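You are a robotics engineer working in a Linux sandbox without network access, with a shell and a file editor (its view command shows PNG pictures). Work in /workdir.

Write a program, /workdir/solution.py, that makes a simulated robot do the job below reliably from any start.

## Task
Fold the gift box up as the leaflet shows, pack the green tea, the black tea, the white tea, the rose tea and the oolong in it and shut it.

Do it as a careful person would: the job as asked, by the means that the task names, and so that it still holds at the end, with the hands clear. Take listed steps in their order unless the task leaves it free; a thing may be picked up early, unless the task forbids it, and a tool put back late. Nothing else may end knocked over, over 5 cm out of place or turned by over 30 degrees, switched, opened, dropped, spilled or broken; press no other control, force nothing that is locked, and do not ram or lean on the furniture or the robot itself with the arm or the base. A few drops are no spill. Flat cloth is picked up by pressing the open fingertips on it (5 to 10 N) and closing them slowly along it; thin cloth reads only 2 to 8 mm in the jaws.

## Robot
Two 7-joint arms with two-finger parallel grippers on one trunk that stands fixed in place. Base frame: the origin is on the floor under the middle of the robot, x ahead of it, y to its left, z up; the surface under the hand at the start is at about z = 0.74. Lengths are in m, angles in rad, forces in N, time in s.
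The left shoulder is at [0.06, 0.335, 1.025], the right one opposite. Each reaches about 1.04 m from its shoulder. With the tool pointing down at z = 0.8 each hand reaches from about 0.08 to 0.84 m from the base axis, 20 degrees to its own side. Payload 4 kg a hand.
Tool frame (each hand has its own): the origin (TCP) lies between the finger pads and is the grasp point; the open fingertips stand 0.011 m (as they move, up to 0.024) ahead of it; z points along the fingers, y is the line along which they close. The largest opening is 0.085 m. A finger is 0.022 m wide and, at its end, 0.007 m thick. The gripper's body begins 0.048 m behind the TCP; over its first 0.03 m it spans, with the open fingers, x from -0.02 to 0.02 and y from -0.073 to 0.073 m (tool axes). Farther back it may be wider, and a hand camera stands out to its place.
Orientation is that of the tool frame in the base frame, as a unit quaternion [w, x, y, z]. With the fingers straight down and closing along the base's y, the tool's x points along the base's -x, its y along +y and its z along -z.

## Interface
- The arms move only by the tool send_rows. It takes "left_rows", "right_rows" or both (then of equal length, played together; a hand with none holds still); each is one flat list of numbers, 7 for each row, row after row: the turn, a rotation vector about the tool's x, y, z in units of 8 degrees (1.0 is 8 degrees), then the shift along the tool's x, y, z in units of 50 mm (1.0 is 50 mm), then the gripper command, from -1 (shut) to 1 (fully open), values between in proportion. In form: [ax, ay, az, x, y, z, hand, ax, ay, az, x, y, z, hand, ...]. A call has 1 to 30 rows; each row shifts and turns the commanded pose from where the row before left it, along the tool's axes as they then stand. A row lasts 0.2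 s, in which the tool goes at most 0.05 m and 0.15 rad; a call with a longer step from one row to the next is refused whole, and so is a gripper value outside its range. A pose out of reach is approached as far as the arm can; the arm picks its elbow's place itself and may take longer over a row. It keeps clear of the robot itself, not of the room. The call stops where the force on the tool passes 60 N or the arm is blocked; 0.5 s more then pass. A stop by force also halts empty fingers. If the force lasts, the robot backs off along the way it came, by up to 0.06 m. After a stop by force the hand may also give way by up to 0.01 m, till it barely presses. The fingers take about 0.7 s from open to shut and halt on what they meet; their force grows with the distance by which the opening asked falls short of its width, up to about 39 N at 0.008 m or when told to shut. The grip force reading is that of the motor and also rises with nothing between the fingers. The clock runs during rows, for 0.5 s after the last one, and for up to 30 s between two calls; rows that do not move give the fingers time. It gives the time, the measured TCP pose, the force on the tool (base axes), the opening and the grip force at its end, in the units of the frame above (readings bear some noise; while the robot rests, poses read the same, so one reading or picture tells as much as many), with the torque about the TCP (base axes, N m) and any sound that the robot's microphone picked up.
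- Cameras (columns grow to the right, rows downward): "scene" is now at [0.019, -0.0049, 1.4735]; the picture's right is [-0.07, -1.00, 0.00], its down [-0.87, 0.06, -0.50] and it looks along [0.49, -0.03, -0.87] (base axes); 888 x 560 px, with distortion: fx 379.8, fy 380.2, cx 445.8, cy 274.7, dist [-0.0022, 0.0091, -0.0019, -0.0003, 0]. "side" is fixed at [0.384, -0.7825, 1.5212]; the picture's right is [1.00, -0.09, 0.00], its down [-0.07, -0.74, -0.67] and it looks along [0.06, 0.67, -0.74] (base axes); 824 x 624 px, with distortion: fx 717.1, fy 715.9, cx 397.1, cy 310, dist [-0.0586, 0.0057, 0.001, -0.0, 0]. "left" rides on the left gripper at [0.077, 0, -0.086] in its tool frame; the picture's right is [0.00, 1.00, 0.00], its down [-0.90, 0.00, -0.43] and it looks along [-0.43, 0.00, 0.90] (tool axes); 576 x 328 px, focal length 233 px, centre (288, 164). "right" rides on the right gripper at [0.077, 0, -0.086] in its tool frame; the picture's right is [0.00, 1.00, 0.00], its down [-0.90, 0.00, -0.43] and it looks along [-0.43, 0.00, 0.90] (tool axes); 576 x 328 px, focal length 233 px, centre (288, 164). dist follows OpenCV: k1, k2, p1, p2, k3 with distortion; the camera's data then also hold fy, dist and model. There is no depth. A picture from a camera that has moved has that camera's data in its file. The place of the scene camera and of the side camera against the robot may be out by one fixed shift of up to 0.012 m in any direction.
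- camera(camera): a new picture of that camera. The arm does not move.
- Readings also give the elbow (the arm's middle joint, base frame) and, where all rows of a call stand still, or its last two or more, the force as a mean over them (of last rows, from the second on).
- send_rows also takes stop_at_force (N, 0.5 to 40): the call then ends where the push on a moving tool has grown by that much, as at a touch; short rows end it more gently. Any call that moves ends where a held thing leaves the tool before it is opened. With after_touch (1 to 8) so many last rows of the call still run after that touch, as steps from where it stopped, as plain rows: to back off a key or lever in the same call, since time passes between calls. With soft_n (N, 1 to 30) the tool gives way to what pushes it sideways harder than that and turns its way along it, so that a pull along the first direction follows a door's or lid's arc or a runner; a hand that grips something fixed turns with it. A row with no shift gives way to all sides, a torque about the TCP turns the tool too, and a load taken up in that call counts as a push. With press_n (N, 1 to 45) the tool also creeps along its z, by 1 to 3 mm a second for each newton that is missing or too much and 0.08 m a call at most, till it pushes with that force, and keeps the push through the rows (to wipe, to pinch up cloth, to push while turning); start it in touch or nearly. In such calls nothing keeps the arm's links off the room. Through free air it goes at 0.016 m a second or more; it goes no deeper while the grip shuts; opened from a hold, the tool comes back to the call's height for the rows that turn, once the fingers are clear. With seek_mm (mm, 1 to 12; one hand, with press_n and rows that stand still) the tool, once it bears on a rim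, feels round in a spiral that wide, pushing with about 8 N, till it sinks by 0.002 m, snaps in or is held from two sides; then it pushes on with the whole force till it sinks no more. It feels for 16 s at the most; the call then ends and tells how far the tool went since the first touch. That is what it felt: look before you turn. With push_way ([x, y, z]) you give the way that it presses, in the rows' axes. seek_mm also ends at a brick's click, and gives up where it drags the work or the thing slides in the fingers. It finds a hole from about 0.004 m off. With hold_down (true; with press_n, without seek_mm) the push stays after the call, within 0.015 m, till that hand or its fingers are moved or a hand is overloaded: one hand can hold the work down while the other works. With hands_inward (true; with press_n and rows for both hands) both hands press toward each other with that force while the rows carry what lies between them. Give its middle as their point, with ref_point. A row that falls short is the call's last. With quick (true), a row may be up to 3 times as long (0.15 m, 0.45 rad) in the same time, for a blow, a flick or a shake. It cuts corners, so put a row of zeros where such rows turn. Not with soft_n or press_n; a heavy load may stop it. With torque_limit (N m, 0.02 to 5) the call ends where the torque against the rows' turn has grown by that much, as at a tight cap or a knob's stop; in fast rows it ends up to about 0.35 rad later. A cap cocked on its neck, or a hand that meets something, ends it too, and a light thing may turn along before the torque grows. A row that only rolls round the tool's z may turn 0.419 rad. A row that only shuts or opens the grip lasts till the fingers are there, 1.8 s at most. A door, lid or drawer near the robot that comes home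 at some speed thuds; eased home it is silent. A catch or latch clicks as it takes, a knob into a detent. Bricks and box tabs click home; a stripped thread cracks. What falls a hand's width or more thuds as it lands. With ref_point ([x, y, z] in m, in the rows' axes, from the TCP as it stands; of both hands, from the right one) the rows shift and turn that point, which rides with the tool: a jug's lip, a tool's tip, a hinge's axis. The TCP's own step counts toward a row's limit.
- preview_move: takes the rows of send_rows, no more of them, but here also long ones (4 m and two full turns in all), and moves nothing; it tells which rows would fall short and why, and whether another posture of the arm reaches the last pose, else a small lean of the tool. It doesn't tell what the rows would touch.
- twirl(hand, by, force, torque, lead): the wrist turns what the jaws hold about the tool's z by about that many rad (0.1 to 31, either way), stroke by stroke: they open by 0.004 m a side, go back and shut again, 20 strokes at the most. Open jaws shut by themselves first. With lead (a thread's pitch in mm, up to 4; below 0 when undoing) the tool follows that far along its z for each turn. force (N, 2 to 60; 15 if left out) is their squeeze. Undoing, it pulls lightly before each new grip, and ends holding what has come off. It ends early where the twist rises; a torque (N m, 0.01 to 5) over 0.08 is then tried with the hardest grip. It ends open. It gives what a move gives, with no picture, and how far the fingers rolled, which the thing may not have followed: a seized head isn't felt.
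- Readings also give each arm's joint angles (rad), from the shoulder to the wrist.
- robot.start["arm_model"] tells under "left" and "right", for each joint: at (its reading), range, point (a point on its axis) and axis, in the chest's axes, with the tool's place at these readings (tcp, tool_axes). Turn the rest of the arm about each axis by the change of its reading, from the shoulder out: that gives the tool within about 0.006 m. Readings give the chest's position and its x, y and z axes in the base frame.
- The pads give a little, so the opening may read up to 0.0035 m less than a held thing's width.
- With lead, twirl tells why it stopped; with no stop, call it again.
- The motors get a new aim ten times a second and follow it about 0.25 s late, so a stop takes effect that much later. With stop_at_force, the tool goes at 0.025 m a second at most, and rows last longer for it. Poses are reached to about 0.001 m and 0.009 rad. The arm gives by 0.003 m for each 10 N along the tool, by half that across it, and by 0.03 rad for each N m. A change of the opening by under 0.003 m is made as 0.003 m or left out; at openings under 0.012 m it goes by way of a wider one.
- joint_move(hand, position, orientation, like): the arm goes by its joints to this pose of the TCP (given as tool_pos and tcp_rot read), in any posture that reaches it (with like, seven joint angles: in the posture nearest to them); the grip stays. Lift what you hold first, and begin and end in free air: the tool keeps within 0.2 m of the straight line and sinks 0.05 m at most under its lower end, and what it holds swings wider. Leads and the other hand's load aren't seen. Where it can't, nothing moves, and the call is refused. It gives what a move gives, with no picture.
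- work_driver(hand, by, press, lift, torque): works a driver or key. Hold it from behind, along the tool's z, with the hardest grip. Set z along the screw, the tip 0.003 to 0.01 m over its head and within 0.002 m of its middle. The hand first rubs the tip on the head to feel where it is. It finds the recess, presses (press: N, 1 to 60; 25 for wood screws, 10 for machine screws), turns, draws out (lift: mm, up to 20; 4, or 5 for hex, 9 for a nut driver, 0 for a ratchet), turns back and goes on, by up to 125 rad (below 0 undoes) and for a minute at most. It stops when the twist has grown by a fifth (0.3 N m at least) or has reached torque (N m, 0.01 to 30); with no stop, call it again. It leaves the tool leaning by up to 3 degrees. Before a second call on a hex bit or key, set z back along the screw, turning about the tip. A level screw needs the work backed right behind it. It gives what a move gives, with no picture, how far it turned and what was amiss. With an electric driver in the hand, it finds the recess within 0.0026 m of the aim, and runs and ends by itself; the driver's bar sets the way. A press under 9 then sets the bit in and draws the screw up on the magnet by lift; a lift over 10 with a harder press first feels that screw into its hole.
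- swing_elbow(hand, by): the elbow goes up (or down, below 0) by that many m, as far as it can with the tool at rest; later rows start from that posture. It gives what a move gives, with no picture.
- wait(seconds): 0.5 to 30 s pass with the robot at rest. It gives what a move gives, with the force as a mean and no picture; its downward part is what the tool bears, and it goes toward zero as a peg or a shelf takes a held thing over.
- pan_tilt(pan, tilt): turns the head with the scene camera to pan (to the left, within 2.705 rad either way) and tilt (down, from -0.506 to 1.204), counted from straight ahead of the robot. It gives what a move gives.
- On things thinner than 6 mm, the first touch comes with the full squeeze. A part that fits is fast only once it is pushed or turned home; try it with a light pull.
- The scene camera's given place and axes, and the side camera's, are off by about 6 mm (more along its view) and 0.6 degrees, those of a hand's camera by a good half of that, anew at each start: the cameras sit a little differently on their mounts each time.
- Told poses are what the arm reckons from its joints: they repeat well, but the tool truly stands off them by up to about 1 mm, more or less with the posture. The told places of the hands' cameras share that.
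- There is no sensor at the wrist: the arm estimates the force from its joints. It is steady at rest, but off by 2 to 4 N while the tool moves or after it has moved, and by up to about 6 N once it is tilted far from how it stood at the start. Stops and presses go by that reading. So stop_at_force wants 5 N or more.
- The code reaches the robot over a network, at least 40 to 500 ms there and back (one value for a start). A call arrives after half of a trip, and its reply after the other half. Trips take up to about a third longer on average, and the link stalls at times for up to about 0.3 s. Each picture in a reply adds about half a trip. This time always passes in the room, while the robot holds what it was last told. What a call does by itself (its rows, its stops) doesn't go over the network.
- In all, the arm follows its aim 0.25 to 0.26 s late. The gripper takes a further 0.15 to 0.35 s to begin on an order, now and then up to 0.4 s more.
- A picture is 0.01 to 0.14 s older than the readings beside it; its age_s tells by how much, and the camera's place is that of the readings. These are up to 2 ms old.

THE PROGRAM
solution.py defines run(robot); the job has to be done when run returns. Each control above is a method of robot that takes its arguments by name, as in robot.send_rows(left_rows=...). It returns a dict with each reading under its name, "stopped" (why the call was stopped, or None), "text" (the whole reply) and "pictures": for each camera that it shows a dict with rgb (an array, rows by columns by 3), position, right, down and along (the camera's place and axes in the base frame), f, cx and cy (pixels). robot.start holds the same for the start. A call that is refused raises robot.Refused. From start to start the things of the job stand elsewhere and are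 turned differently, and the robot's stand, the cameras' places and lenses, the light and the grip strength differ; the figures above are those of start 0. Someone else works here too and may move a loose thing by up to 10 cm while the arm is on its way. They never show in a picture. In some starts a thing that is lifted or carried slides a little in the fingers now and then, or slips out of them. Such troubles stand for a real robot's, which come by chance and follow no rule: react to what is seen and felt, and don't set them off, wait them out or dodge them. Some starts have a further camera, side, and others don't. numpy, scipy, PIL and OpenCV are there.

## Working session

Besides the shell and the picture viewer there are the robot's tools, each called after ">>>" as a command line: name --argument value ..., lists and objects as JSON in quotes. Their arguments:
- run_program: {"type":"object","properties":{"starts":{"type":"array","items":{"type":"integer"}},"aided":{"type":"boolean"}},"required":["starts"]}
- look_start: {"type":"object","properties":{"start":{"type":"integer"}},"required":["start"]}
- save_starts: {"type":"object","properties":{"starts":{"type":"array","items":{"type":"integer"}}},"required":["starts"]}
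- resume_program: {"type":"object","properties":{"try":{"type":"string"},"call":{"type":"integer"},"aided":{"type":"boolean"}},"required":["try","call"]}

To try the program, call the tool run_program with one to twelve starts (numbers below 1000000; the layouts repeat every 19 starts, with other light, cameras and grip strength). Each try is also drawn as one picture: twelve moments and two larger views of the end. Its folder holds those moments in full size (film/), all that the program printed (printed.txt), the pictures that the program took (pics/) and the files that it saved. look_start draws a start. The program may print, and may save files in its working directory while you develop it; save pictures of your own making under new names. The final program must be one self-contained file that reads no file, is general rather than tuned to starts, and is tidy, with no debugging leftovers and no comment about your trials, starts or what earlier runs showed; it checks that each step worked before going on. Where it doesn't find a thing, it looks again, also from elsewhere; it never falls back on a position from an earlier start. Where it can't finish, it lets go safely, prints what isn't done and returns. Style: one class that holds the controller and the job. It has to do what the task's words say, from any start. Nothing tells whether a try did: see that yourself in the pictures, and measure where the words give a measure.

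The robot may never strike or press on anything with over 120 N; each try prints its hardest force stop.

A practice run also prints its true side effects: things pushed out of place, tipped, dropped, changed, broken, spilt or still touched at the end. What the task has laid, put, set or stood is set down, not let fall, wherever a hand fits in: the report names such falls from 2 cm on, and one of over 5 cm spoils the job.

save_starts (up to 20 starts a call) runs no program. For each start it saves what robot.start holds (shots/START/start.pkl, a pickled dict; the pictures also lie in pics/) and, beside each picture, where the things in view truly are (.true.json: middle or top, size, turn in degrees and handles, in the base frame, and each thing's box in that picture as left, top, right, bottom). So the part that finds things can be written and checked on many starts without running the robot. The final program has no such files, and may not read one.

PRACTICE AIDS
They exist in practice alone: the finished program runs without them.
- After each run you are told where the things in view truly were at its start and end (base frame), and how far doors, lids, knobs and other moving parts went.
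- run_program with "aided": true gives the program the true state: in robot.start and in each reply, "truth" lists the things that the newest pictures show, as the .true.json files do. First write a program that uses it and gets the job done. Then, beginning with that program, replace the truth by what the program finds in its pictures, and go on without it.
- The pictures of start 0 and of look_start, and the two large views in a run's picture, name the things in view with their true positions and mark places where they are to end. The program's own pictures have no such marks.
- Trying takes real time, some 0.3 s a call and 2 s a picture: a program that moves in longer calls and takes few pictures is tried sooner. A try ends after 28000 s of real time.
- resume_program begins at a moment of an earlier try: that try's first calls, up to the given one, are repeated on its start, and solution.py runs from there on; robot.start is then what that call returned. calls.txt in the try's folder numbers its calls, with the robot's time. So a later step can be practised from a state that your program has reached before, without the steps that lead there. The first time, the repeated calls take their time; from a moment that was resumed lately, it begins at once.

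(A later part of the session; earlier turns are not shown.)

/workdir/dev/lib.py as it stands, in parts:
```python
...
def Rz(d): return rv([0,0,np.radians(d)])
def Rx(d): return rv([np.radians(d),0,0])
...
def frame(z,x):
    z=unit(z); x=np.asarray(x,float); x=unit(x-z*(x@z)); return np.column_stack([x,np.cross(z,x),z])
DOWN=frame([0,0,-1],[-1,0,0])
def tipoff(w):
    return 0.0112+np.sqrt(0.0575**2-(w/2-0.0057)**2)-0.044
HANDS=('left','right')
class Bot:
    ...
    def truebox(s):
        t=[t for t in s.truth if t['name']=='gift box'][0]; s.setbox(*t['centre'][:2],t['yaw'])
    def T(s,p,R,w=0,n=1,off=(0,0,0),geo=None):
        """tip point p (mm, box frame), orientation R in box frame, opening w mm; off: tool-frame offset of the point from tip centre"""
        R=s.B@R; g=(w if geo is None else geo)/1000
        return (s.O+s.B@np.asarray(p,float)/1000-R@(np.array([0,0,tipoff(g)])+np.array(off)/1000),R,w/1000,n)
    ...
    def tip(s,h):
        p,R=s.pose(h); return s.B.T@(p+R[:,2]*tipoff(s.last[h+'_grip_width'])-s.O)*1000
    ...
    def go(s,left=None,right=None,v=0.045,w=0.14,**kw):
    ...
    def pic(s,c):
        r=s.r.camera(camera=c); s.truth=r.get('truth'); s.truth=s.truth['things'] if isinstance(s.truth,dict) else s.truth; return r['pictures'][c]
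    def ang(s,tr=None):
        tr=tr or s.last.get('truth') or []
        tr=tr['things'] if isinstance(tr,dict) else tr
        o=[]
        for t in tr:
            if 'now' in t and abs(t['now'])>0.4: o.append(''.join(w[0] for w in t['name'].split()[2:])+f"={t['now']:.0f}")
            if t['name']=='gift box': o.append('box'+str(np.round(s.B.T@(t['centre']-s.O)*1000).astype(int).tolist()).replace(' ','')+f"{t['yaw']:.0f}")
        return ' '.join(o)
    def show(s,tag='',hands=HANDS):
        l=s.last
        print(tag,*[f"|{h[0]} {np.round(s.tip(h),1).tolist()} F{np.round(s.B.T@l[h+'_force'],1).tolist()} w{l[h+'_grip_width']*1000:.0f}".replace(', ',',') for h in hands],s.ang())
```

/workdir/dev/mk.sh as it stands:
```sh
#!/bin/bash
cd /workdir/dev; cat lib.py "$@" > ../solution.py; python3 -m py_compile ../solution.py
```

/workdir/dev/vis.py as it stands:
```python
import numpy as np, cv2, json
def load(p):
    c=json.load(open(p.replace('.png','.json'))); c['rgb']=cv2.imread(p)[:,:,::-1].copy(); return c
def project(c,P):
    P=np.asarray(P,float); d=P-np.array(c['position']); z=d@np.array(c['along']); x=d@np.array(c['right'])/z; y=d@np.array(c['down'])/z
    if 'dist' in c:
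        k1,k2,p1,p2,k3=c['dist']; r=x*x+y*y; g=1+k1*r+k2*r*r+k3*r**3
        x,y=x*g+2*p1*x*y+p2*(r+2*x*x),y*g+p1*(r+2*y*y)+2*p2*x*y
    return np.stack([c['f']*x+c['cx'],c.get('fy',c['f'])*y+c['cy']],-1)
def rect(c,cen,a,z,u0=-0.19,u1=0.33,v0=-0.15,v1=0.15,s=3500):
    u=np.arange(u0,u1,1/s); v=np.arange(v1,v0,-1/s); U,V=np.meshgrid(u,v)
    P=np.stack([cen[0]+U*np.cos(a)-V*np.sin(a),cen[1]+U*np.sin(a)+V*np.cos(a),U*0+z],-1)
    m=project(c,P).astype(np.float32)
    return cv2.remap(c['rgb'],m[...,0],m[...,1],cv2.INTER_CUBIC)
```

```bash
cd /workdir/dev; cat > e5.py <<'E'
def run(robot):
    b=Bot(robot); b.pic('scene'); b.truebox(); T=b.T
    L=Rx(-40)@DOWN; W=65; E=(0,-W/2,0)
    def P(y,z,t=5,n=1): return T([0,y,z],Rx(t)@DOWN,W,off=E,n=n)
    b.go(left=[T([0,45,60],L)],right=[P(-140,60)])
    b.go(left=[T([0,45,6],L)],right=[P(-140,10)])
    b.go(left=[T([0,45,-9],L)],v=0.004); b.pic('side')
    def sh(tag):
        print(tag,b.tip('right').round(1),(b.B.T@b.last['right_force']).round(1),b.ang())
    def arc(a,r,t=5): 
        c,s=np.cos(np.radians(a)),np.sin(np.radians(a)); return P(-91.5-r*c-1.5*s,1.2+r*s-1.5*c,t)
    b.go(right=[P(-140,-0.3,n=2),P(-123,-0.3,n=3)])
    b.go(right=[arc(a,31.5+max(0,a-30)*0.1,5+a*0.3) for a in (10,20,30,40,50,60,70)]); sh('lift')
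    b.go(right=[arc(55,55,25),arc(30,60,20)]); sh('released')
    D=Rz(-90)@DOWN
    b.go(right=[T([0,-170,60],DOWN),T([0,-170,60],D)])
    def A(a,r):
        c,s=np.cos(np.radians(a)),np.sin(np.radians(a)); return T([0,-91.5-r*c-1.5*s,1.4+r*s-1.5*c],D,off=(11.2,0,0))
    b.go(right=[T([0,-150,3],D,off=(11.2,0,0)),T([0,-125,3],D,off=(11.2,0,0)),T([0,-115,10],D,off=(11.2,0,0))]); sh('under')
    for a in (90,105,120,135,150,165,175):
        b.go(right=[A(x,32) for x in range(60,a+1,15)],v=0.02); sh(a)
        b.go(right=[A(x,32) for x in range(a,59,-15)]+[T([0,-135,20],D,off=(11.2,0,0))],v=0.02); sh('   released')
    for i in range(3):
        b.last=robot.wait(seconds=20); sh('wait')
    b.pic('side')
E
./mk.sh e5.py
```

```text
(no output)
```

>>> run_program --starts '[0]' --aided true

```text
start 0: the program ran to its end; ended at 106 s after 28 calls; force stops 0; side effects: gb box is still touched; picture: runs/015_start0/film.png
truly, at the start (base frame, m): gift box middle [0.417, -0.114, 0.741], turned -75.0 degrees; green tea middle [0.407, 0.112, 0.748], turned 142.0 degrees; gift box inside top [0.419, -0.114, 0.743], turned -75.0 degrees; black tea middle [0.443, 0.186, 0.748], turned -170.0 degrees; white tea middle [0.486, 0.273, 0.748], turned -89.0 degrees; rose tea middle [0.55, -0.322, 0.748], turned -137.0 degrees; oolong middle [0.39, -0.39, 0.748], turned -135.0 degrees; gift box right back ear middle [0.546, -0.196, 0.741], turned to 0.0 degrees (shut 90.0, open 0.0); gift box right side middle [0.447, -0.223, 0.741], turned to 0.0 degrees (shut 90.0, open 0.0); gift box right lid wing middle [0.641, -0.16, 0.741], turned to 0.0 degrees (shut 90.0, open 0.0); gift box back wall middle [0.517, -0.087, 0.741], turned to -0.0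 degrees (shut 90.0, open 0.0); gift box left lid wing middle [0.587, 0.039, 0.741], turned to 0.0 degrees (shut 90.0, open 0.0); gift box left back ear middle [0.486, 0.022, 0.741], turned to 0.0 degrees (shut 90.0, open 0.0); gift box right front ear middle [0.345, -0.251, 0.741], turned to -0.0 degrees (shut 90.0, open 0.0); gift box lid middle [0.611, -0.061, 0.741], turned to 0.0 degrees (shut 90.0, open 0.0); gift box left side middle [0.387, -0.005, 0.741], turned to 0.0 degrees (shut 90.0, open 0.0)
truly, at the end (base frame, m): gift box middle [0.418, -0.116, 0.741], turned -75.0 degrees; green tea middle [0.407, 0.112, 0.748], turned 142.0 degrees; gift box inside top [0.42, -0.116, 0.743], turned -75.0 degrees; black tea middle [0.443, 0.186, 0.748], turned -170.0 degrees; white tea middle [0.486, 0.273, 0.748], turned -89.0 degrees; rose tea middle [0.55, -0.322, 0.748], turned -137.0 degrees; oolong middle [0.39, -0.39, 0.748], turned -135.0 degrees; gift box right side middle [0.443, -0.208, 0.763], turned to 81.7 degrees (shut 90.0, open 0.0); gift box left side middle [0.39, -0.007, 0.742], turned to 0.0 degrees (shut 90.0, open 0.0); gift box right back ear middle [0.543, -0.189, 0.762], turned to -18.2 degrees (shut 90.0, open 0.0); gift box right front ear middle [0.344, -0.242, 0.762], turned to -18.1 degrees (shut 90.0, open 0.0); gift box left back ear middle [0.489, 0.019, 0.742], turned to 0.0 degrees (shut 90.0, open 0.0); gift box left front ear middle [0.288, -0.034, 0.742], turned to 0.0 degrees (shut 90.0, open 0.0); gift box back wall middle [0.518, -0.09, 0.741], turned to 0.0 degrees (shut 90.0, open 0.0); gift box front wall middle [0.319, -0.143, 0.742], turned to 0.0 degrees (shut 90.0, open 0.0); gift box wall top middle [0.295, -0.149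, 0.742], turned to -0.0 degrees (shut 90.0, open 0.0)
truly, parts that move: gift box right back ear turns from 90 (shut) to 0 (open) degrees: 0 at the start, -26.6 to 0 on the way, -18.2 at the end; gift box right side turns from 90 (shut) to 0 (open) degrees: 0 at the start, 0 to 146.8 on the way, 81.7 at the end; gift box right lid wing turns from 90 (shut) to 0 (open) degrees: 0 at the start, 0 to 0 on the way, 0 at the end; gift box back wall turns from 90 (shut) to 0 (open) degrees: -0 at the start, -0 to -0 on the way, 0 at the end; gift box left lid wing turns from 90 (shut) to 0 (open) degrees: 0 at the start, 0 to 0 on the way, 0 at the end; gift box left back ear turns from 90 (shut) to 0 (open) degrees: 0 at the start, 0 to 0 on the way, 0 at the end; gift box right front ear turns from 90 (shut) to 0 (open) degrees: -0 at the start, -26.6 to -0 on the way, -18.1 at the end; gift box lid turns from 90 (shut) to 0 (open) degrees: 0 at the start, 0 to 0 on the way, 0 at the end
lift [ -0.4 -82.4  52.1] [-0.8 -9.7  8.1] box[0,0,1]-75 rs=59
released [  -0.1 -112.9   41.1] [-0.   1.1  0.2] box[0,0,1]-75 rs=26
under [  -0.3 -129.6   12. ] [-0.6 -6.1  2.6] box[0,0,1]-75 rs=54
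90 [  -1.2 -105.5   32.4] [-0.7 -2.9 -1.2] box[0,0,1]-75 rs=89
   released [  -0.4 -145.7   19.9] [ 0.7  1.5 -0.3] box[0,0,1]-75 rs=43
105 [ -1.1 -98.4  33.2] [-0.5 -4.8 -0.1] box[0,0,1]-75 rs=101
   released [   0.2 -146.    19.8] [ 0.3  2.  -0.1] box[0,-1,1]-75 rs=50
120 [ -1.  -90.1  30.4] [-0.8 -6.8  0.9] box[0,-1,1]-75 rs=117
   released [  -0.2 -145.3   20.3] [-0.4  0.7 -1.6] box[0,-1,1]-75 rs=58
135 [ -0.4 -83.   26.7] [ 0.4 -5.1  0.3] box[0,-1,1]-75 rs=131
   released [  -0.1 -146.2   19.6] [ 0.3  0.1 -0.7] box[1,-1,1]-75 rs=66
150 [ -0.6 -79.4  23.7] [-1.3 -7.2  8.7] box[1,-1,1]-75 rs=139 rbe=-7 rfe=-7
   released [  -0.6 -145.8   19.8] [-0.2 -1.5 -0.6] box[1,-1,1]-75 rs=72 rbe=-1 rfe=-1
165 [ -0.6 -77.6  21.3] [-5.8 -9.8 20.7] box[1,-1,1]-75 rs=144 rbe=-18 rfe=-18
   released [  -0.3 -145.7   19.9] [0.6 1.3 0.9] box[1,-1,1]-75 rs=78 rbe=-10 rfe=-10
175 [ -0.3 -76.7  19.9] [ -3.1 -11.2  17.9] box[1,-1,1]-75 rs=147 rbe=-27 rfe=-27
   released [  -0.5 -145.9   19.9] [-1.   0.7 -1.9] box[1,-1,1]-75 rs=82 rbe=-18 rfe=-18
wait [   0.1 -145.8   20.2] [-1.2  0.7 -1.9] box[0,-2,1]-75 rs=82 rbe=-18 rfe=-18
wait [   0.1 -145.8   20.2] [-1.3  0.7 -1.9] box[0,-2,1]-75 rs=82 rbe=-18 rfe=-18
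wait [   0.1 -145.9   20.2] [-1.1  0.6 -1.9] box[0,-2,1]-75 rs=82 rbe=-18 rfe=-18
```

```bash
cd /workdir/dev; cat >> lib.py <<'E'

def cs(a): return np.cos(np.radians(a)),np.sin(np.radians(a))
class Fold:
    """hinge point H (u,v), outward direction az (deg, box frame), width r; cam=+1/-1 picks the side of the camera"""
    def __init__(s,b,hand,H,az,r,cam=1):
        s.b,s.h,s.H,s.az,s.r,s.cam=b,hand,np.array([*H,0.]),az,r,cam
        s.n=Rz(az)@[1,0,0]; s.t=np.cross([0,0,1],s.n)
    def R(s,lean):
        c,n=cs(lean); return frame(-c*np.array([0,0,1])-n*s.n,s.cam*s.t)
    def pad(s,d,z,lean,W,n=1):
        R=s.R(lean); sg=np.sign(R[:,1]@s.n)
        return s.b.T(s.H+d*s.n+[0,0,z],R,W,n,off=(0,sg*W/2,0))
    def tip(s,d,z,lean,n=1): return s.b.T(s.H+d*s.n+[0,0,z],s.R(lean),0,n)
    def edge(s,a,r,lean,W):
        c,n=cs(a); return s.pad(r*c+1.5*n,1.2+r*n-1.5*c,lean,W)
    def push(s,a,r,lean,n=1):
        c,m=cs(a); l=np.radians(lean)
        hw=5*np.sin(np.radians(a)+l) ; o=1.4+max(hw,0)
        return s.tip(r*c+o*m,1.4+r*m-o*c,lean,n)
    def go(s,way,**kw):
        r=s.b.go(**{s.h:way},**kw)
        if r['stopped'] and 'left the tool' in r['stopped']: r=s.b.go(**{s.h:way[-1:]},**kw)
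        return r
    def sh(s,tag): s.b.show(tag,(s.h,))
    def lift(s,W=60,pre=11,top=65):
        s.go([s.pad(s.r+6,30,5,W),s.pad(s.r+6,5,5,W,2),s.pad(s.r+6,-0.3,5,W,2),s.pad(s.r-pre,-0.3,5,W,3)]); s.sh('push')
        s.go([s.edge(a,s.r-pre+max(0,a-25)*0.15,5+a*0.3,W) for a in range(10,top+1,11)]); s.sh('lift')
        s.go([s.edge(50,s.r+12,25,W),s.edge(40,s.r+22,30,W)]); s.sh('released')
    def under(s):
        s.go([s.tip(s.r+30,45,30),s.tip(s.r+12,4,30,2),s.tip(s.r+2,4,30),s.push(45,s.r*0.72,30)]); s.sh('under')
E
cat > e6.py <<'E'
def run(robot):
    b=Bot(robot); b.pic('scene'); b.truebox(); T=b.T
    L=Rx(-35)@DOWN
    f=Fold(b,'right',(212,-86.6),-90,34.5,cam=-1)
    b.go(left=[T([212,10,60],L)],right=[f.pad(41,60,5,60)])
    b.go(left=[T([212,10,6],L),T([212,10,-9],L,n=4)]); b.pic('side'); b.show()
    f.lift(); f.under()
    for a in (90,120,150,165,175,185,185,200):
        f.go([f.push(x,25,30) for x in list(range(60,a,15))+[a]]); f.sh(a)
        f.go([f.push(x,25,30) for x in range(a,59,-15)]+[f.tip(40,20,30)]); f.sh('   released')
    f.go([f.push(x,25,30) for x in list(range(60,185,15))+[185]]); b.last=robot.wait(seconds=15); f.sh('held'); b.pic('side')
    f.go([f.push(x,25,30) for x in range(a,59,-15)]+[f.tip(40,20,30)]); f.sh('   released')
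    b.pic('side')
E
./mk.sh e6.py
```

```text
(no output)
```

>>> run_program --starts '[0]' --aided true

```text
start 0: the program ran to its end; ended at 70 s after 29 calls; force stops 0; side effects: gb box lid is still touched; picture: runs/016_start0/film.png
truly, at the start (base frame, m): gift box middle [0.417, -0.114, 0.741], turned -75.0 degrees; green tea middle [0.407, 0.112, 0.748], turned 142.0 degrees; gift box inside top [0.419, -0.114, 0.743], turned -75.0 degrees; black tea middle [0.443, 0.186, 0.748], turned -170.0 degrees; white tea middle [0.486, 0.273, 0.748], turned -89.0 degrees; rose tea middle [0.55, -0.322, 0.748], turned -137.0 degrees; oolong middle [0.39, -0.39, 0.748], turned -135.0 degrees; gift box right back ear middle [0.546, -0.196, 0.741], turned to 0.0 degrees (shut 90.0, open 0.0); gift box right side middle [0.447, -0.223, 0.741], turned to 0.0 degrees (shut 90.0, open 0.0); gift box right lid wing middle [0.641, -0.16, 0.741], turned to 0.0 degrees (shut 90.0, open 0.0); gift box back wall middle [0.517, -0.087, 0.741], turned to -0.0 degrees (shut 90.0, open 0.0); gift box left lid wing middle [0.587, 0.039, 0.741], turned to 0.0 degrees (shut 90.0, open 0.0); gift box left back ear middle [0.486, 0.022, 0.741], turned to 0.0 degrees (shut 90.0, open 0.0); gift box right front ear middle [0.345, -0.251, 0.741], turned to -0.0 degrees (shut 90.0, open 0.0); gift box lid middle [0.611, -0.061, 0.741], turned to 0.0 degrees (shut 90.0, open 0.0); gift box left side middle [0.387, -0.005, 0.741], turned to 0.0 degrees (shut 90.0, open 0.0)
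truly, at the end (base frame, m): gift box middle [0.418, -0.115, 0.742], turned -75.0 degrees; green tea middle [0.407, 0.112, 0.748], turned 142.0 degrees; gift box inside top [0.42, -0.114, 0.743], turned -75.0 degrees; black tea middle [0.443, 0.186, 0.748], turned -170.0 degrees; white tea middle [0.486, 0.273, 0.748], turned -89.0 degrees; rose tea middle [0.55, -0.322, 0.748], turned -137.0 degrees; oolong middle [0.39, -0.39, 0.748], turned -135.0 degrees; gift box lid middle [0.612, -0.062, 0.741], turned to 0.0 degrees (shut 90.0, open 0.0); gift box right lid wing middle [0.642, -0.161, 0.742], turned to 2.7 degrees (shut 90.0, open 0.0); gift box left lid wing middle [0.588, 0.039, 0.741], turned to 0.1 degrees (shut 90.0, open 0.0); gift box lid flap middle [0.702, -0.037, 0.741], turned to 0.1 degrees (shut 90.0, open 0.0); gift box back wall middle [0.518, -0.088, 0.742], turned to -0.0 degrees (shut 90.0, open 0.0); gift box right back ear middle [0.546, -0.197, 0.742], turned to 0.0 degrees (shut 90.0, open 0.0); gift box left back ear middle [0.487, 0.021, 0.742], turned to -0.0 degrees (shut 90.0, open 0.0); gift box right side middle [0.448, -0.224, 0.742], turned to 0.0 degrees (shut 90.0, open 0.0); gift box left side middle [0.388, -0.005, 0.742], turned to -0.0 degrees (shut 90.0, open 0.0)
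truly, parts that move: gift box right back ear turns from 90 (shut) to 0 (open) degrees: 0 at the start, 0 to 0 on the way, 0 at the end; gift box right side turns from 90 (shut) to 0 (open) degrees: 0 at the start, 0 to 0 on the way, 0 at the end; gift box right lid wing turns from 90 (shut) to 0 (open) degrees: 0 at the start, 0 to 3.1 on the way, 2.7 at the end; gift box back wall turns from 90 (shut) to 0 (open) degrees: -0 at the start, -0 to -0 on the way, -0 at the end; gift box left lid wing turns from 90 (shut) to 0 (open) degrees: 0 at the start, 0 to 0.1 on the way, 0.1 at the end; gift box left back ear turns from 90 (shut) to 0 (open) degrees: 0 at the start, 0 to 0 on the way, -0 at the end; gift box right front ear turns from 90 (shut) to 0 (open) degrees: -0 at the start, -0 to -0 on the way, -0 at the end; gift box lid turns from 90 (shut) to 0 (open) degrees: 0 at the start, 0 to 0 on the way, 0 at the end
 |l [212.5,9.3,4.6] F[-3.4,6.7,22.0] w0 |r [211.8,-97.2,63.1] F[-0.8,0.9,0.1] w60 box[1,-1,2]-75
push |r [211.9,-90.6,2.9] F[0.3,-10.8,-0.1] w62 box[1,-1,2]-75
lift |r [211.6,-73.3,39.9] F[0.6,2.4,-0.4] w60 box[1,0,2]-75 rlw=3
released |r [211.8,-104.5,51.2] F[-0.6,1.9,1.8] w60 box[1,0,2]-75 rlw=3
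under |r [211.5,-108.2,14.5] F[0.1,0.2,-0.1] w0 box[1,0,2]-75 rlw=3
90 |r [211.7,-91.0,26.4] F[0.3,0.2,-0.3] w0 box[1,0,2]-75 rlw=3
   released |r [211.4,-126.0,19.1] F[0.3,1.2,1.0] w0 box[1,0,2]-75 rlw=3
120 |r [212.2,-78.4,25.4] F[-0.2,0.9,1.3] w0 box[1,0,2]-75 rlw=3
   released |r [211.5,-126.3,20.3] F[0.5,3.3,1.6] w0 box[1,0,2]-75 rlw=3
150 |r [212.2,-66.3,15.7] F[0.8,1.7,0.6] w0 box[1,-1,2]-75 rlw=3
   released |r [212.0,-126.5,19.4] F[-0.1,-0.2,0.8] w0 box[1,-1,2]-75 rlw=3
165 |r [212.0,-62.5,8.7] F[-0.3,0.5,-0.5] w0 box[1,-1,2]-75 rlw=3
   released |r [211.7,-126.5,19.6] F[0.1,1.5,-0.4] w0 box[1,-1,2]-75 rlw=3
175 |r [212.3,-61.6,5.4] F[-0.7,-0.1,1.1] w0 box[1,-1,2]-75 rlw=3
   released |r [212.5,-126.7,20.2] F[0.3,2.6,0.9] w0 box[1,-1,2]-75 rlw=3
185 |r [212.1,-62.5,4.4] F[-0.4,0.7,7.4] w0 box[1,-1,2]-75 rlw=3
   released |r [211.5,-127.0,21.0] F[0.5,1.4,-1.0] w0 box[1,-1,2]-75 rlw=3
185 |r [212.2,-62.9,4.9] F[-2.7,0.2,6.9] w0 box[1,-1,2]-75 rlw=3
   released |r [212.4,-126.7,20.4] F[0.1,0.2,-0.7] w0 box[1,-1,2]-75 rlw=3
200 |r [212.3,-62.3,3.8] F[-5.4,0.2,14.2] w0 box[1,-1,2]-75 rlw=3
   released |r [212.2,-127.7,20.8] F[-0.5,1.6,0.8] w0 box[1,-1,2]-75 rlw=3
held |r [212.1,-62.5,4.9] F[-0.0,0.6,5.3] w0 box[1,-1,2]-75 rlw=3
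   released |r [211.6,-127.4,21.2] F[-0.2,1.7,0.9] w0 box[1,-1,2]-75 rlw=3
```

```bash
cd /workdir/dev; python3 - <<'E'
s=open('lib.py').read()
a=s.index('    def lift(s'); e=s.index('    def under(s')
s=s[:a]+'''    def F(s): return s.b.B.T@s.b.last[s.h+'_force']
    def lift(s,W=60,N=20,top=65):
        s.go([s.pad(s.r+6,30,5,W),s.pad(s.r+6,5,5,W,2),s.pad(s.r+6,-0.3,5,W,2)]); f0=s.F()@s.n
        pre=N/2.0
        for i in range(4):
            s.go([s.pad(s.r-pre,-0.3,5,W,3 if i==0 else 1)]); f=s.F()@s.n-f0; s.sh(f'push {pre:.1f}')
            if f>N*0.9: break
            pre+=min(6,(N-f)/max(f/pre,1))
        s.go([s.edge(a,s.r-pre*min(1,1-(a-25)/80),5+a*0.3,W) for a in range(10,top+1,11)]); s.sh('lift')
        s.go([s.edge(50,s.r+12,25,W),s.edge(40,s.r+22,30,W)]); s.sh('released')
'''+s[e:]
open('lib.py','w').write(s)
E
sed -i 's/T(\[212,10,-9\],L,n=4)/T([212,10,-14],L,n=5)/' e6.py; ./mk.sh e6.py
```

```text
(no output)
```

>>> run_program --starts '[0]' --aided true

```text
start 0: the program ran to its end; ended at 72 s after 32 calls; force stops 0; side effects: gb box lid is still touched; picture: runs/017_start0/film.png
truly, at the start (base frame, m): gift box middle [0.417, -0.114, 0.741], turned -75.0 degrees; green tea middle [0.407, 0.112, 0.748], turned 142.0 degrees; gift box inside top [0.419, -0.114, 0.743], turned -75.0 degrees; black tea middle [0.443, 0.186, 0.748], turned -170.0 degrees; white tea middle [0.486, 0.273, 0.748], turned -89.0 degrees; rose tea middle [0.55, -0.322, 0.748], turned -137.0 degrees; oolong middle [0.39, -0.39, 0.748], turned -135.0 degrees; gift box right back ear middle [0.546, -0.196, 0.741], turned to 0.0 degrees (shut 90.0, open 0.0); gift box right side middle [0.447, -0.223, 0.741], turned to 0.0 degrees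 (shut 90.0, open 0.0); gift box right lid wing middle [0.641, -0.16, 0.741], turned to 0.0 degrees (shut 90.0, open 0.0); gift box back wall middle [0.517, -0.087, 0.741], turned to -0.0 degrees (shut 90.0, open 0.0); gift box left lid wing middle [0.587, 0.039, 0.741], turned to 0.0 degrees (shut 90.0, open 0.0); gift box left back ear middle [0.486, 0.022, 0.741], turned to 0.0 degrees (shut 90.0, open 0.0); gift box right front ear middle [0.345, -0.251, 0.741], turned to -0.0 degrees (shut 90.0, open 0.0); gift box lid middle [0.611, -0.061, 0.741], turned to 0.0 degrees (shut 90.0, open 0.0); gift box left side middle [0.387, -0.005, 0.741], turned to 0.0 degrees (shut 90.0, open 0.0)
truly, at the end (base frame, m): gift box middle [0.418, -0.114, 0.742], turned -75.0 degrees; green tea middle [0.407, 0.112, 0.748], turned 142.0 degrees; gift box inside top [0.42, -0.114, 0.743], turned -75.0 degrees; black tea middle [0.443, 0.186, 0.748], turned -170.0 degrees; white tea middle [0.486, 0.273, 0.748], turned -89.0 degrees; rose tea middle [0.55, -0.322, 0.748], turned -137.0 degrees; oolong middle [0.39, -0.39, 0.748], turned -135.0 degrees; gift box lid middle [0.613, -0.061, 0.741], turned to 0.0 degrees (shut 90.0, open 0.0); gift box right lid wing middle [0.637, -0.141, 0.757], turned to 103.5 degrees (shut 90.0, open 0.0); gift box left lid wing middle [0.588, 0.039, 0.741], turned to 0.1 degrees (shut 90.0, open 0.0); gift box lid flap middle [0.703, -0.037, 0.741], turned to 0.1 degrees (shut 90.0, open 0.0); gift box back wall middle [0.518, -0.087, 0.741], turned to -0.1 degrees (shut 90.0, open 0.0); gift box right back ear middle [0.547, -0.196, 0.742], turned to 0.0 degrees (shut 90.0, open 0.0); gift box left back ear middle [0.488, 0.022, 0.742],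 turned to 0.0 degrees (shut 90.0, open 0.0); gift box right side middle [0.448, -0.223, 0.742], turned to 0.0 degrees (shut 90.0, open 0.0); gift box left side middle [0.389, -0.005, 0.742], turned to 0.0 degrees (shut 90.0, open 0.0)
truly, parts that move: gift box right back ear turns from 90 (shut) to 0 (open) degrees: 0 at the start, 0 to 0 on the way, 0 at the end; gift box right side turns from 90 (shut) to 0 (open) degrees: 0 at the start, 0 to 0 on the way, 0 at the end; gift box right lid wing turns from 90 (shut) to 0 (open) degrees: 0 at the start, 0 to 172 on the way, 103.5 at the end; gift box back wall turns from 90 (shut) to 0 (open) degrees: -0 at the start, -0.1 to -0 on the way, -0.1 at the end; gift box left lid wing turns from 90 (shut) to 0 (open) degrees: 0 at the start, 0 to 0.1 on the way, 0.1 at the end; gift box left back ear turns from 90 (shut) to 0 (open) degrees: 0 at the start, 0 to 0 on the way, 0 at the end; gift box right front ear turns from 90 (shut) to 0 (open) degrees: -0 at the start, -0 to -0 on the way, -0 at the end; gift box lid turns from 90 (shut) to 0 (open) degrees: 0 at the start, 0 to 0 on the way, 0 at the end
 |l [212.5,9.0,4.7] F[-5.8,9.3,29.6] w0 |r [211.5,-97.7,63.1] F[-1.1,0.9,-0.4] w60 box[1,-1,2]-75
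push 10.0 |r [212.3,-90.9,2.9] F[1.7,-9.1,-0.1] w62 box[1,-1,2]-75
push 16.0 |r [212.3,-90.4,2.8] F[1.3,-14.5,0.2] w62 box[1,-1,2]-75
push 19.8 |r [212.9,-89.7,2.7] F[0.6,-18.2,0.1] w63 box[1,0,2]-75
lift |r [212.7,-81.8,37.4] F[-1.6,-10.0,2.8] w62 box[1,0,2]-75 rlw=44
released |r [212.1,-104.7,51.2] F[0.4,0.8,0.6] w60 box[1,0,2]-75 rlw=17
under |r [211.7,-117.0,15.5] F[-3.4,-9.3,2.8] w0 box[1,0,2]-75 rlw=39
90 |r [212.0,-94.9,27.5] F[-1.5,-5.3,2.6] w0 box[1,0,2]-75 rlw=84
   released |r [212.5,-126.7,21.1] F[1.7,1.7,1.5] w0 box[1,0,2]-75 rlw=41
120 |r [212.4,-80.8,26.4] F[-1.4,-3.7,2.0] w0 box[1,0,2]-75 rlw=111
   released |r [211.2,-125.8,20.8] F[0.3,3.1,0.4] w0 box[1,0,2]-75 rlw=56
150 |r [213.1,-68.0,17.6] F[-0.4,-5.3,3.9] w0 box[1,0,2]-75 rlw=143
   released |r [211.8,-125.8,20.1] F[-0.4,2.0,-0.4] w0 box[1,0,2]-75 rlw=65
165 |r [212.9,-64.6,13.1] F[-2.0,-3.1,3.7] w0 box[1,0,2]-75 rlw=156
   released |r [212.3,-125.6,20.3] F[-0.7,0.5,0.1] w0 box[1,0,2]-75 rlw=80
175 |r [212.8,-63.0,9.1] F[1.3,-0.8,4.9] w0 box[1,0,2]-75 rlw=167
   released |r [212.5,-127.5,20.6] F[1.5,2.5,0.0] w0 box[1,0,2]-75 rlw=87
185 |r [212.4,-62.0,7.3] F[-3.0,0.1,7.7] w0 box[1,0,2]-75 rlw=172
   released |r [211.8,-126.7,20.8] F[-1.7,1.5,0.4] w0 box[1,0,2]-75 rlw=93
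185 |r [212.5,-62.4,7.2] F[-2.1,-1.7,8.7] w0 box[1,0,2]-75 rlw=172
   released |r [211.5,-127.1,20.6] F[-0.6,1.7,-0.3] w0 box[1,0,2]-75 rlw=97
200 |r [212.5,-62.0,6.7] F[-6.6,-1.1,19.9] w0 box[1,0,2]-75 rlw=172
   released |r [212.0,-126.5,21.3] F[1.6,2.3,-0.4] w0 box[1,0,2]-75 rlw=100
held |r [212.2,-61.9,7.3] F[-4.2,-0.6,9.0] w0 box[1,0,2]-75 rlw=172
   released |r [211.9,-126.8,21.5] F[-0.6,1.6,-1.5] w0 box[1,0,2]-75 rlw=104
```

```bash
cd /workdir
cd dev; cat > job.py <<'E'

def other(h): return 'left' if h=='right' else 'right'
SG={'left':1,'right':-1}
class Job(Bot):
    def look(s,cam='side'):
        s.pic(cam); s.truebox(); print('LOOK',s.O.round(4),s.ang(s.truth))
    def ready(s,hands=HANDS):
        s.go(**{h:[(np.array([*s.cmd[h][0][:2],max(s.cmd[h][0][2],0.86)]),None),s.T([0,SG[h]*220,130],DOWN,0)] for h in hands})
    def holdway(s,h,u,v,R,depth=-12): return [s.T([u,v,70],R),s.T([u,v,7],R)],[s.T([u,v,depth],R,n=4)]
    def hold(s,h,u,v,R,depth=-10,also=None):
        a,b=s.holdway(h,u,v,R,depth)
        s.go(**{h:a},**(also or {})); s.go(**{h:b}); s.show('hold',(h,))
    def side(s,h):
        g=SG[h]; f=Fold(s,h,(0,g*91.5),g*90,43,cam=g)
        f.lift(N=17); f.under()
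        f.go([f.push(x,31,30) for x in (60,75,90,105,120,132)]+[f.push(142,31,30,8)]); f.sh('over')
        f.go([f.push(x,31,30) for x in (120,100,80,60)]+[f.tip(45,30,30),f.tip(45,70,0)]); f.sh('side rest')
    def ear(s,h,e):
        g=SG[h]; W=36
        def P(lead,back,z,w=W,n=1): return s.T([e*(78.3+lead+11),g*(100-back+12.5+W/2),z],DOWN,w,n)
        s.go(**{h:[P(22,-16,60),P(22,-16,16),P(22,12,16),P(17,25,16),P(8,33,16),P(-3,37,16),P(-22,37,16)]},v=0.02); s.show('swept',(h,))
        s.go(**{h:[s.T([e*(78.3-25),g*90,14],DOWN,22,2),s.T([e*(78.3-25),g*87,14],DOWN,12.5,6)]}); s.show('pinched',(h,))
        s.go(**{h:[s.T([e*(78.3-25),g*92,14],DOWN,30,3),s.T([e*(78.3-25),g*92,60],DOWN,30)]}); s.show('ear rest',(h,))
    def stage1(s):
        s.ready(); s.look()
        s.hold('left',0,30,Rx(-38)@DOWN); s.side('right'); s.ready(); s.look()
        s.hold('right',0,-30,Rx(38)@DOWN); s.side('left'); s.ear('left',-1); s.ear('left',1); s.ready(); s.look()
        s.hold('left',0,30,Rx(-30)@DOWN,-3); s.ear('right',-1); s.ear('right',1); s.ready(); s.look()
E
cat > r1.py <<'E'
def run(robot):
    j=Job(robot); j.look(); j.stage1(); j.pic('scene')
E
./mk.sh job.py r1.py
```

```text
(no output)
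```

>>> run_program --starts '[12]' --aided true

```text
start 12: the program ran to its end; ended at 93 s after 45 calls; force stops 0; side effects: none; picture: runs/018_start12/film.png
truly, at the start (base frame, m): gift box middle [0.471, -0.014, 0.741], turned -84.0 degrees; green tea middle [0.501, 0.21, 0.748], turned 168.0 degrees; gift box inside top [0.473, -0.014, 0.743], turned -84.0 degrees; black tea middle [0.411, 0.303, 0.748], turned -75.0 degrees; white tea middle [0.583, 0.335, 0.748], turned 116.0 degrees; rose tea middle [0.588, -0.208, 0.748], turned -134.0 degrees; oolong middle [0.475, -0.318, 0.748], turned -174.0 degrees; gift box right side middle [0.482, -0.126, 0.741], turned to 0.0 degrees (shut 90.0, open 0.0); gift box right back ear middle [0.584, -0.116, 0.741], turned to 0.0 degrees (shut 90.0, open 0.0); gift box right front ear middle [0.378, -0.137, 0.741], turned to -0.0 degrees (shut 90.0, open 0.0); gift box back wall middle [0.574, -0.004, 0.741], turned to -0.0 degrees (shut 90.0, open 0.0); gift box right lid wing middle [0.685, -0.097, 0.741], turned to 0.0 degrees (shut 90.0, open 0.0); gift box front wall middle [0.368, -0.024, 0.741], turned to -0.0 degrees (shut 90.0, open 0.0); gift box left side middle [0.46, 0.099, 0.741], turned to 0.0 degrees (shut 90.0, open 0.0); gift box wall top middle [0.344, -0.027, 0.741], turned to -0.0 degrees (shut 90.0, open 0.0); gift box lid middle [0.671, 0.006, 0.741], turned to 0.0 degrees (shut 90.0, open 0.0)
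truly, at the end (base frame, m): gift box middle [0.472, -0.013, 0.742], turned -84.0 degrees; green tea middle [0.501, 0.21, 0.748], turned 168.0 degrees; gift box inside top [0.473, -0.013, 0.743], turned -84.0 degrees; black tea middle [0.411, 0.303, 0.748], turned -75.0 degrees; white tea middle [0.583, 0.335, 0.748], turned 116.0 degrees; rose tea middle [0.588, -0.208, 0.748], turned -134.0 degrees; oolong middle [0.475, -0.318, 0.748], turned -174.0 degrees; gift box right side middle [0.482, -0.111, 0.762], turned to 71.1 degrees (shut 90.0, open 0.0); gift box left side middle [0.461, 0.088, 0.76], turned to 61.2 degrees (shut 90.0, open 0.0); gift box left back ear middle [0.538, 0.074, 0.772], turned to 98.8 degrees (shut 90.0, open 0.0); gift box left front ear middle [0.386, 0.056, 0.773], turned to 90.3 degrees (shut 90.0, open 0.0); gift box right back ear middle [0.554, -0.081, 0.77], turned to 97.4 degrees (shut 90.0, open 0.0); gift box right front ear middle [0.401, -0.094, 0.771], turned to 90.4 degrees (shut 90.0, open 0.0); gift box right lid wing middle [0.685, -0.096, 0.742], turned to 0.1 degrees (shut 90.0, open 0.0); gift box left lid wing middle [0.664, 0.11, 0.742], turned to 0.0 degrees (shut 90.0, open 0.0); gift box back wall middle [0.574, -0.003, 0.742], turned to -0.0 degrees (shut 90.0, open 0.0)
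truly, parts that move: gift box right side turns from 90 (shut) to 0 (open) degrees: 0 at the start, 0 to 135.3 on the way, 71.1 at the end; gift box right back ear turns from 90 (shut) to 0 (open) degrees: 0 at the start, -1.7 to 164.6 on the way, 97.4 at the end; gift box right front ear turns from 90 (shut) to 0 (open) degrees: -0 at the start, -1.7 to 165.6 on the way, 90.4 at the end; gift box back wall turns from 90 (shut) to 0 (open) degrees: -0 at the start, -0 to 0.1 on the way, -0 at the end; gift box right lid wing turns from 90 (shut) to 0 (open) degrees: 0 at the start, 0 to 0.1 on the way, 0.1 at the end; gift box front wall turns from 90 (shut) to 0 (open) degrees: -0 at the start, -0 to -0 on the way, 0 at the end; gift box left side turns from 90 (shut) to 0 (open) degrees: 0 at the start, 0 to 135 on the way, 61.2 at the end; gift box wall top turns from 90 (shut) to 0 (open) degrees: -0 at the start, -0 to -0 on the way, -0 at the end
9] F[1.9,-1.0,-2.3] w60 box[0,0,1]-84 rs=23
under |r [0.2,-120.9,18.5] F[1.3,-6.2,-1.5] w0 box[0,0,1]-84 rs=56
over |r [-0.2,-71.4,24.0] F[1.1,-5.8,1.5] w0 box[1,0,1]-84 rs=135 rbe=-2 rfe=-2
side rest |r [-0.2,-138.1,71.1] F[1.8,-0.7,1.5] w0 box[1,0,1]-84 rs=68 rbe=-1 rfe=-1
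LOOK [ 0.471 -0.014  0.74 ] box[0,0,2]-84 rs=68 rbe=-1 rfe=-1
hold |r [0.3,-31.1,5.0] F[-4.7,-7.7,27.9] w0 box[0,0,1]-84 rs=43 rbe=-1 rfe=-1
push 8.5 |l [0.3,103.2,2.3] F[1.3,10.2,2.4] w61 box[1,1,1]-84 rs=42 rbe=-1 rfe=-1
push 12.5 |l [0.3,102.9,2.2] F[0.1,15.1,4.4] w62 box[1,1,1]-84 rs=42 rbe=-1 rfe=-1
lift |l [0.5,86.8,47.7] F[-0.8,8.7,5.7] w61 box[1,0,1]-84 ls=54 rs=42 rbe=-1 rfe=-1
released |l [-0.2,116.5,57.1] F[1.5,0.0,1.7] w60 box[1,0,1]-84 rs=42 ls=23 rbe=-1 rfe=-1
under |l [1.0,121.3,18.2] F[1.5,4.0,0.7] w0 box[1,0,1]-84 ls=56 rs=42 rbe=-1 rfe=-1
over |l [0.4,71.9,22.9] F[0.1,4.7,4.9] w0 box[1,0,1]-84 ls=135 rs=42 lfe=-1 lbe=-1 rbe=-1 rfe=-1
side rest |l [-0.0,137.6,70.4] F[-0.4,-0.1,1.4] w0 box[1,0,1]-84 rs=42 ls=66 rbe=-1 rfe=-1 lfe=-1 lbe=-1
swept |l [-67.0,93.7,16.0] F[-0.7,0.1,0.5] w36 box[1,1,1]-84 lfe=138 rs=42 ls=72 rbe=-1 rfe=-1
pinched |l [-53.1,88.2,13.9] F[-0.0,1.9,0.6] w12 box[1,1,1]-84 lfe=166 ls=88 rs=42 rbe=-1 rfe=-1
ear rest |l [-52.8,92.9,60.7] F[-0.1,-0.2,0.1] w30 box[1,1,1]-84 lfe=94 rs=42 ls=68 rbe=-1 rfe=-1
swept |l [67.3,94.5,16.1] F[1.2,-0.0,1.7] w36 box[1,1,1]-84 lbe=142 rs=42 ls=71 rbe=-1 rfe=-1 lfe=90
pinched |l [54.1,88.6,13.4] F[1.7,1.7,-0.3] w13 box[1,1,1]-84 lbe=167 ls=87 rs=42 rbe=-1 rfe=-1 lfe=90
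ear rest |l [53.7,94.0,59.1] F[0.9,0.4,-0.5] w30 box[1,1,1]-84 lbe=101 rs=42 ls=68 rbe=-1 rfe=-1 lfe=90
LOOK [ 0.472 -0.013  0.74 ] box[0,0,2]-84 ls=68 rs=55 lbe=99 lfe=90 rbe=-1 rfe=-1
hold |l [1.5,31.3,2.9] F[-1.6,1.4,17.3] w0 box[0,0,1]-84 ls=62 lbe=99 lfe=90 rs=55 rbe=-1
swept |r [-68.0,-93.1,16.4] F[-1.0,-1.8,1.0] w36 box[0,0,1]-84 rfe=138 ls=61 rs=74 lbe=99 lfe=90
pinched |r [-53.3,-88.1,14.3] F[0.6,-1.7,1.1] w12 box[0,0,1]-84 rfe=166 rs=88 ls=61 lbe=99 lfe=90
ear rest |r [-53.9,-92.7,60.1] F[-0.1,-1.1,0.2] w30 box[0,0,1]-84 ls=61 rfe=94 rs=69 lbe=99 lfe=90
swept |r [66.8,-94.0,16.2] F[1.4,-0.1,0.2] w36 box[0,0,1]-84 rbe=138 ls=61 rs=70 lbe=99 lfe=90 rfe=90
pinched |r [53.5,-88.0,13.5] F[1.2,-1.2,1.3] w13 box[0,-1,1]-84 rbe=165 rs=89 ls=61 lbe=99 lfe=90 rfe=90
ear rest |r [52.5,-93.0,59.2] F[1.2,-1.4,0.7] w30 box[0,-1,1]-84 ls=61 rbe=100 rs=71 lbe=99 lfe=90 rfe=90
LOOK [ 0.472 -0.013  0.74 ] box[0,0,2]-84 rs=71 ls=61 lbe=99 lfe=90 rbe=97 rfe=90
```

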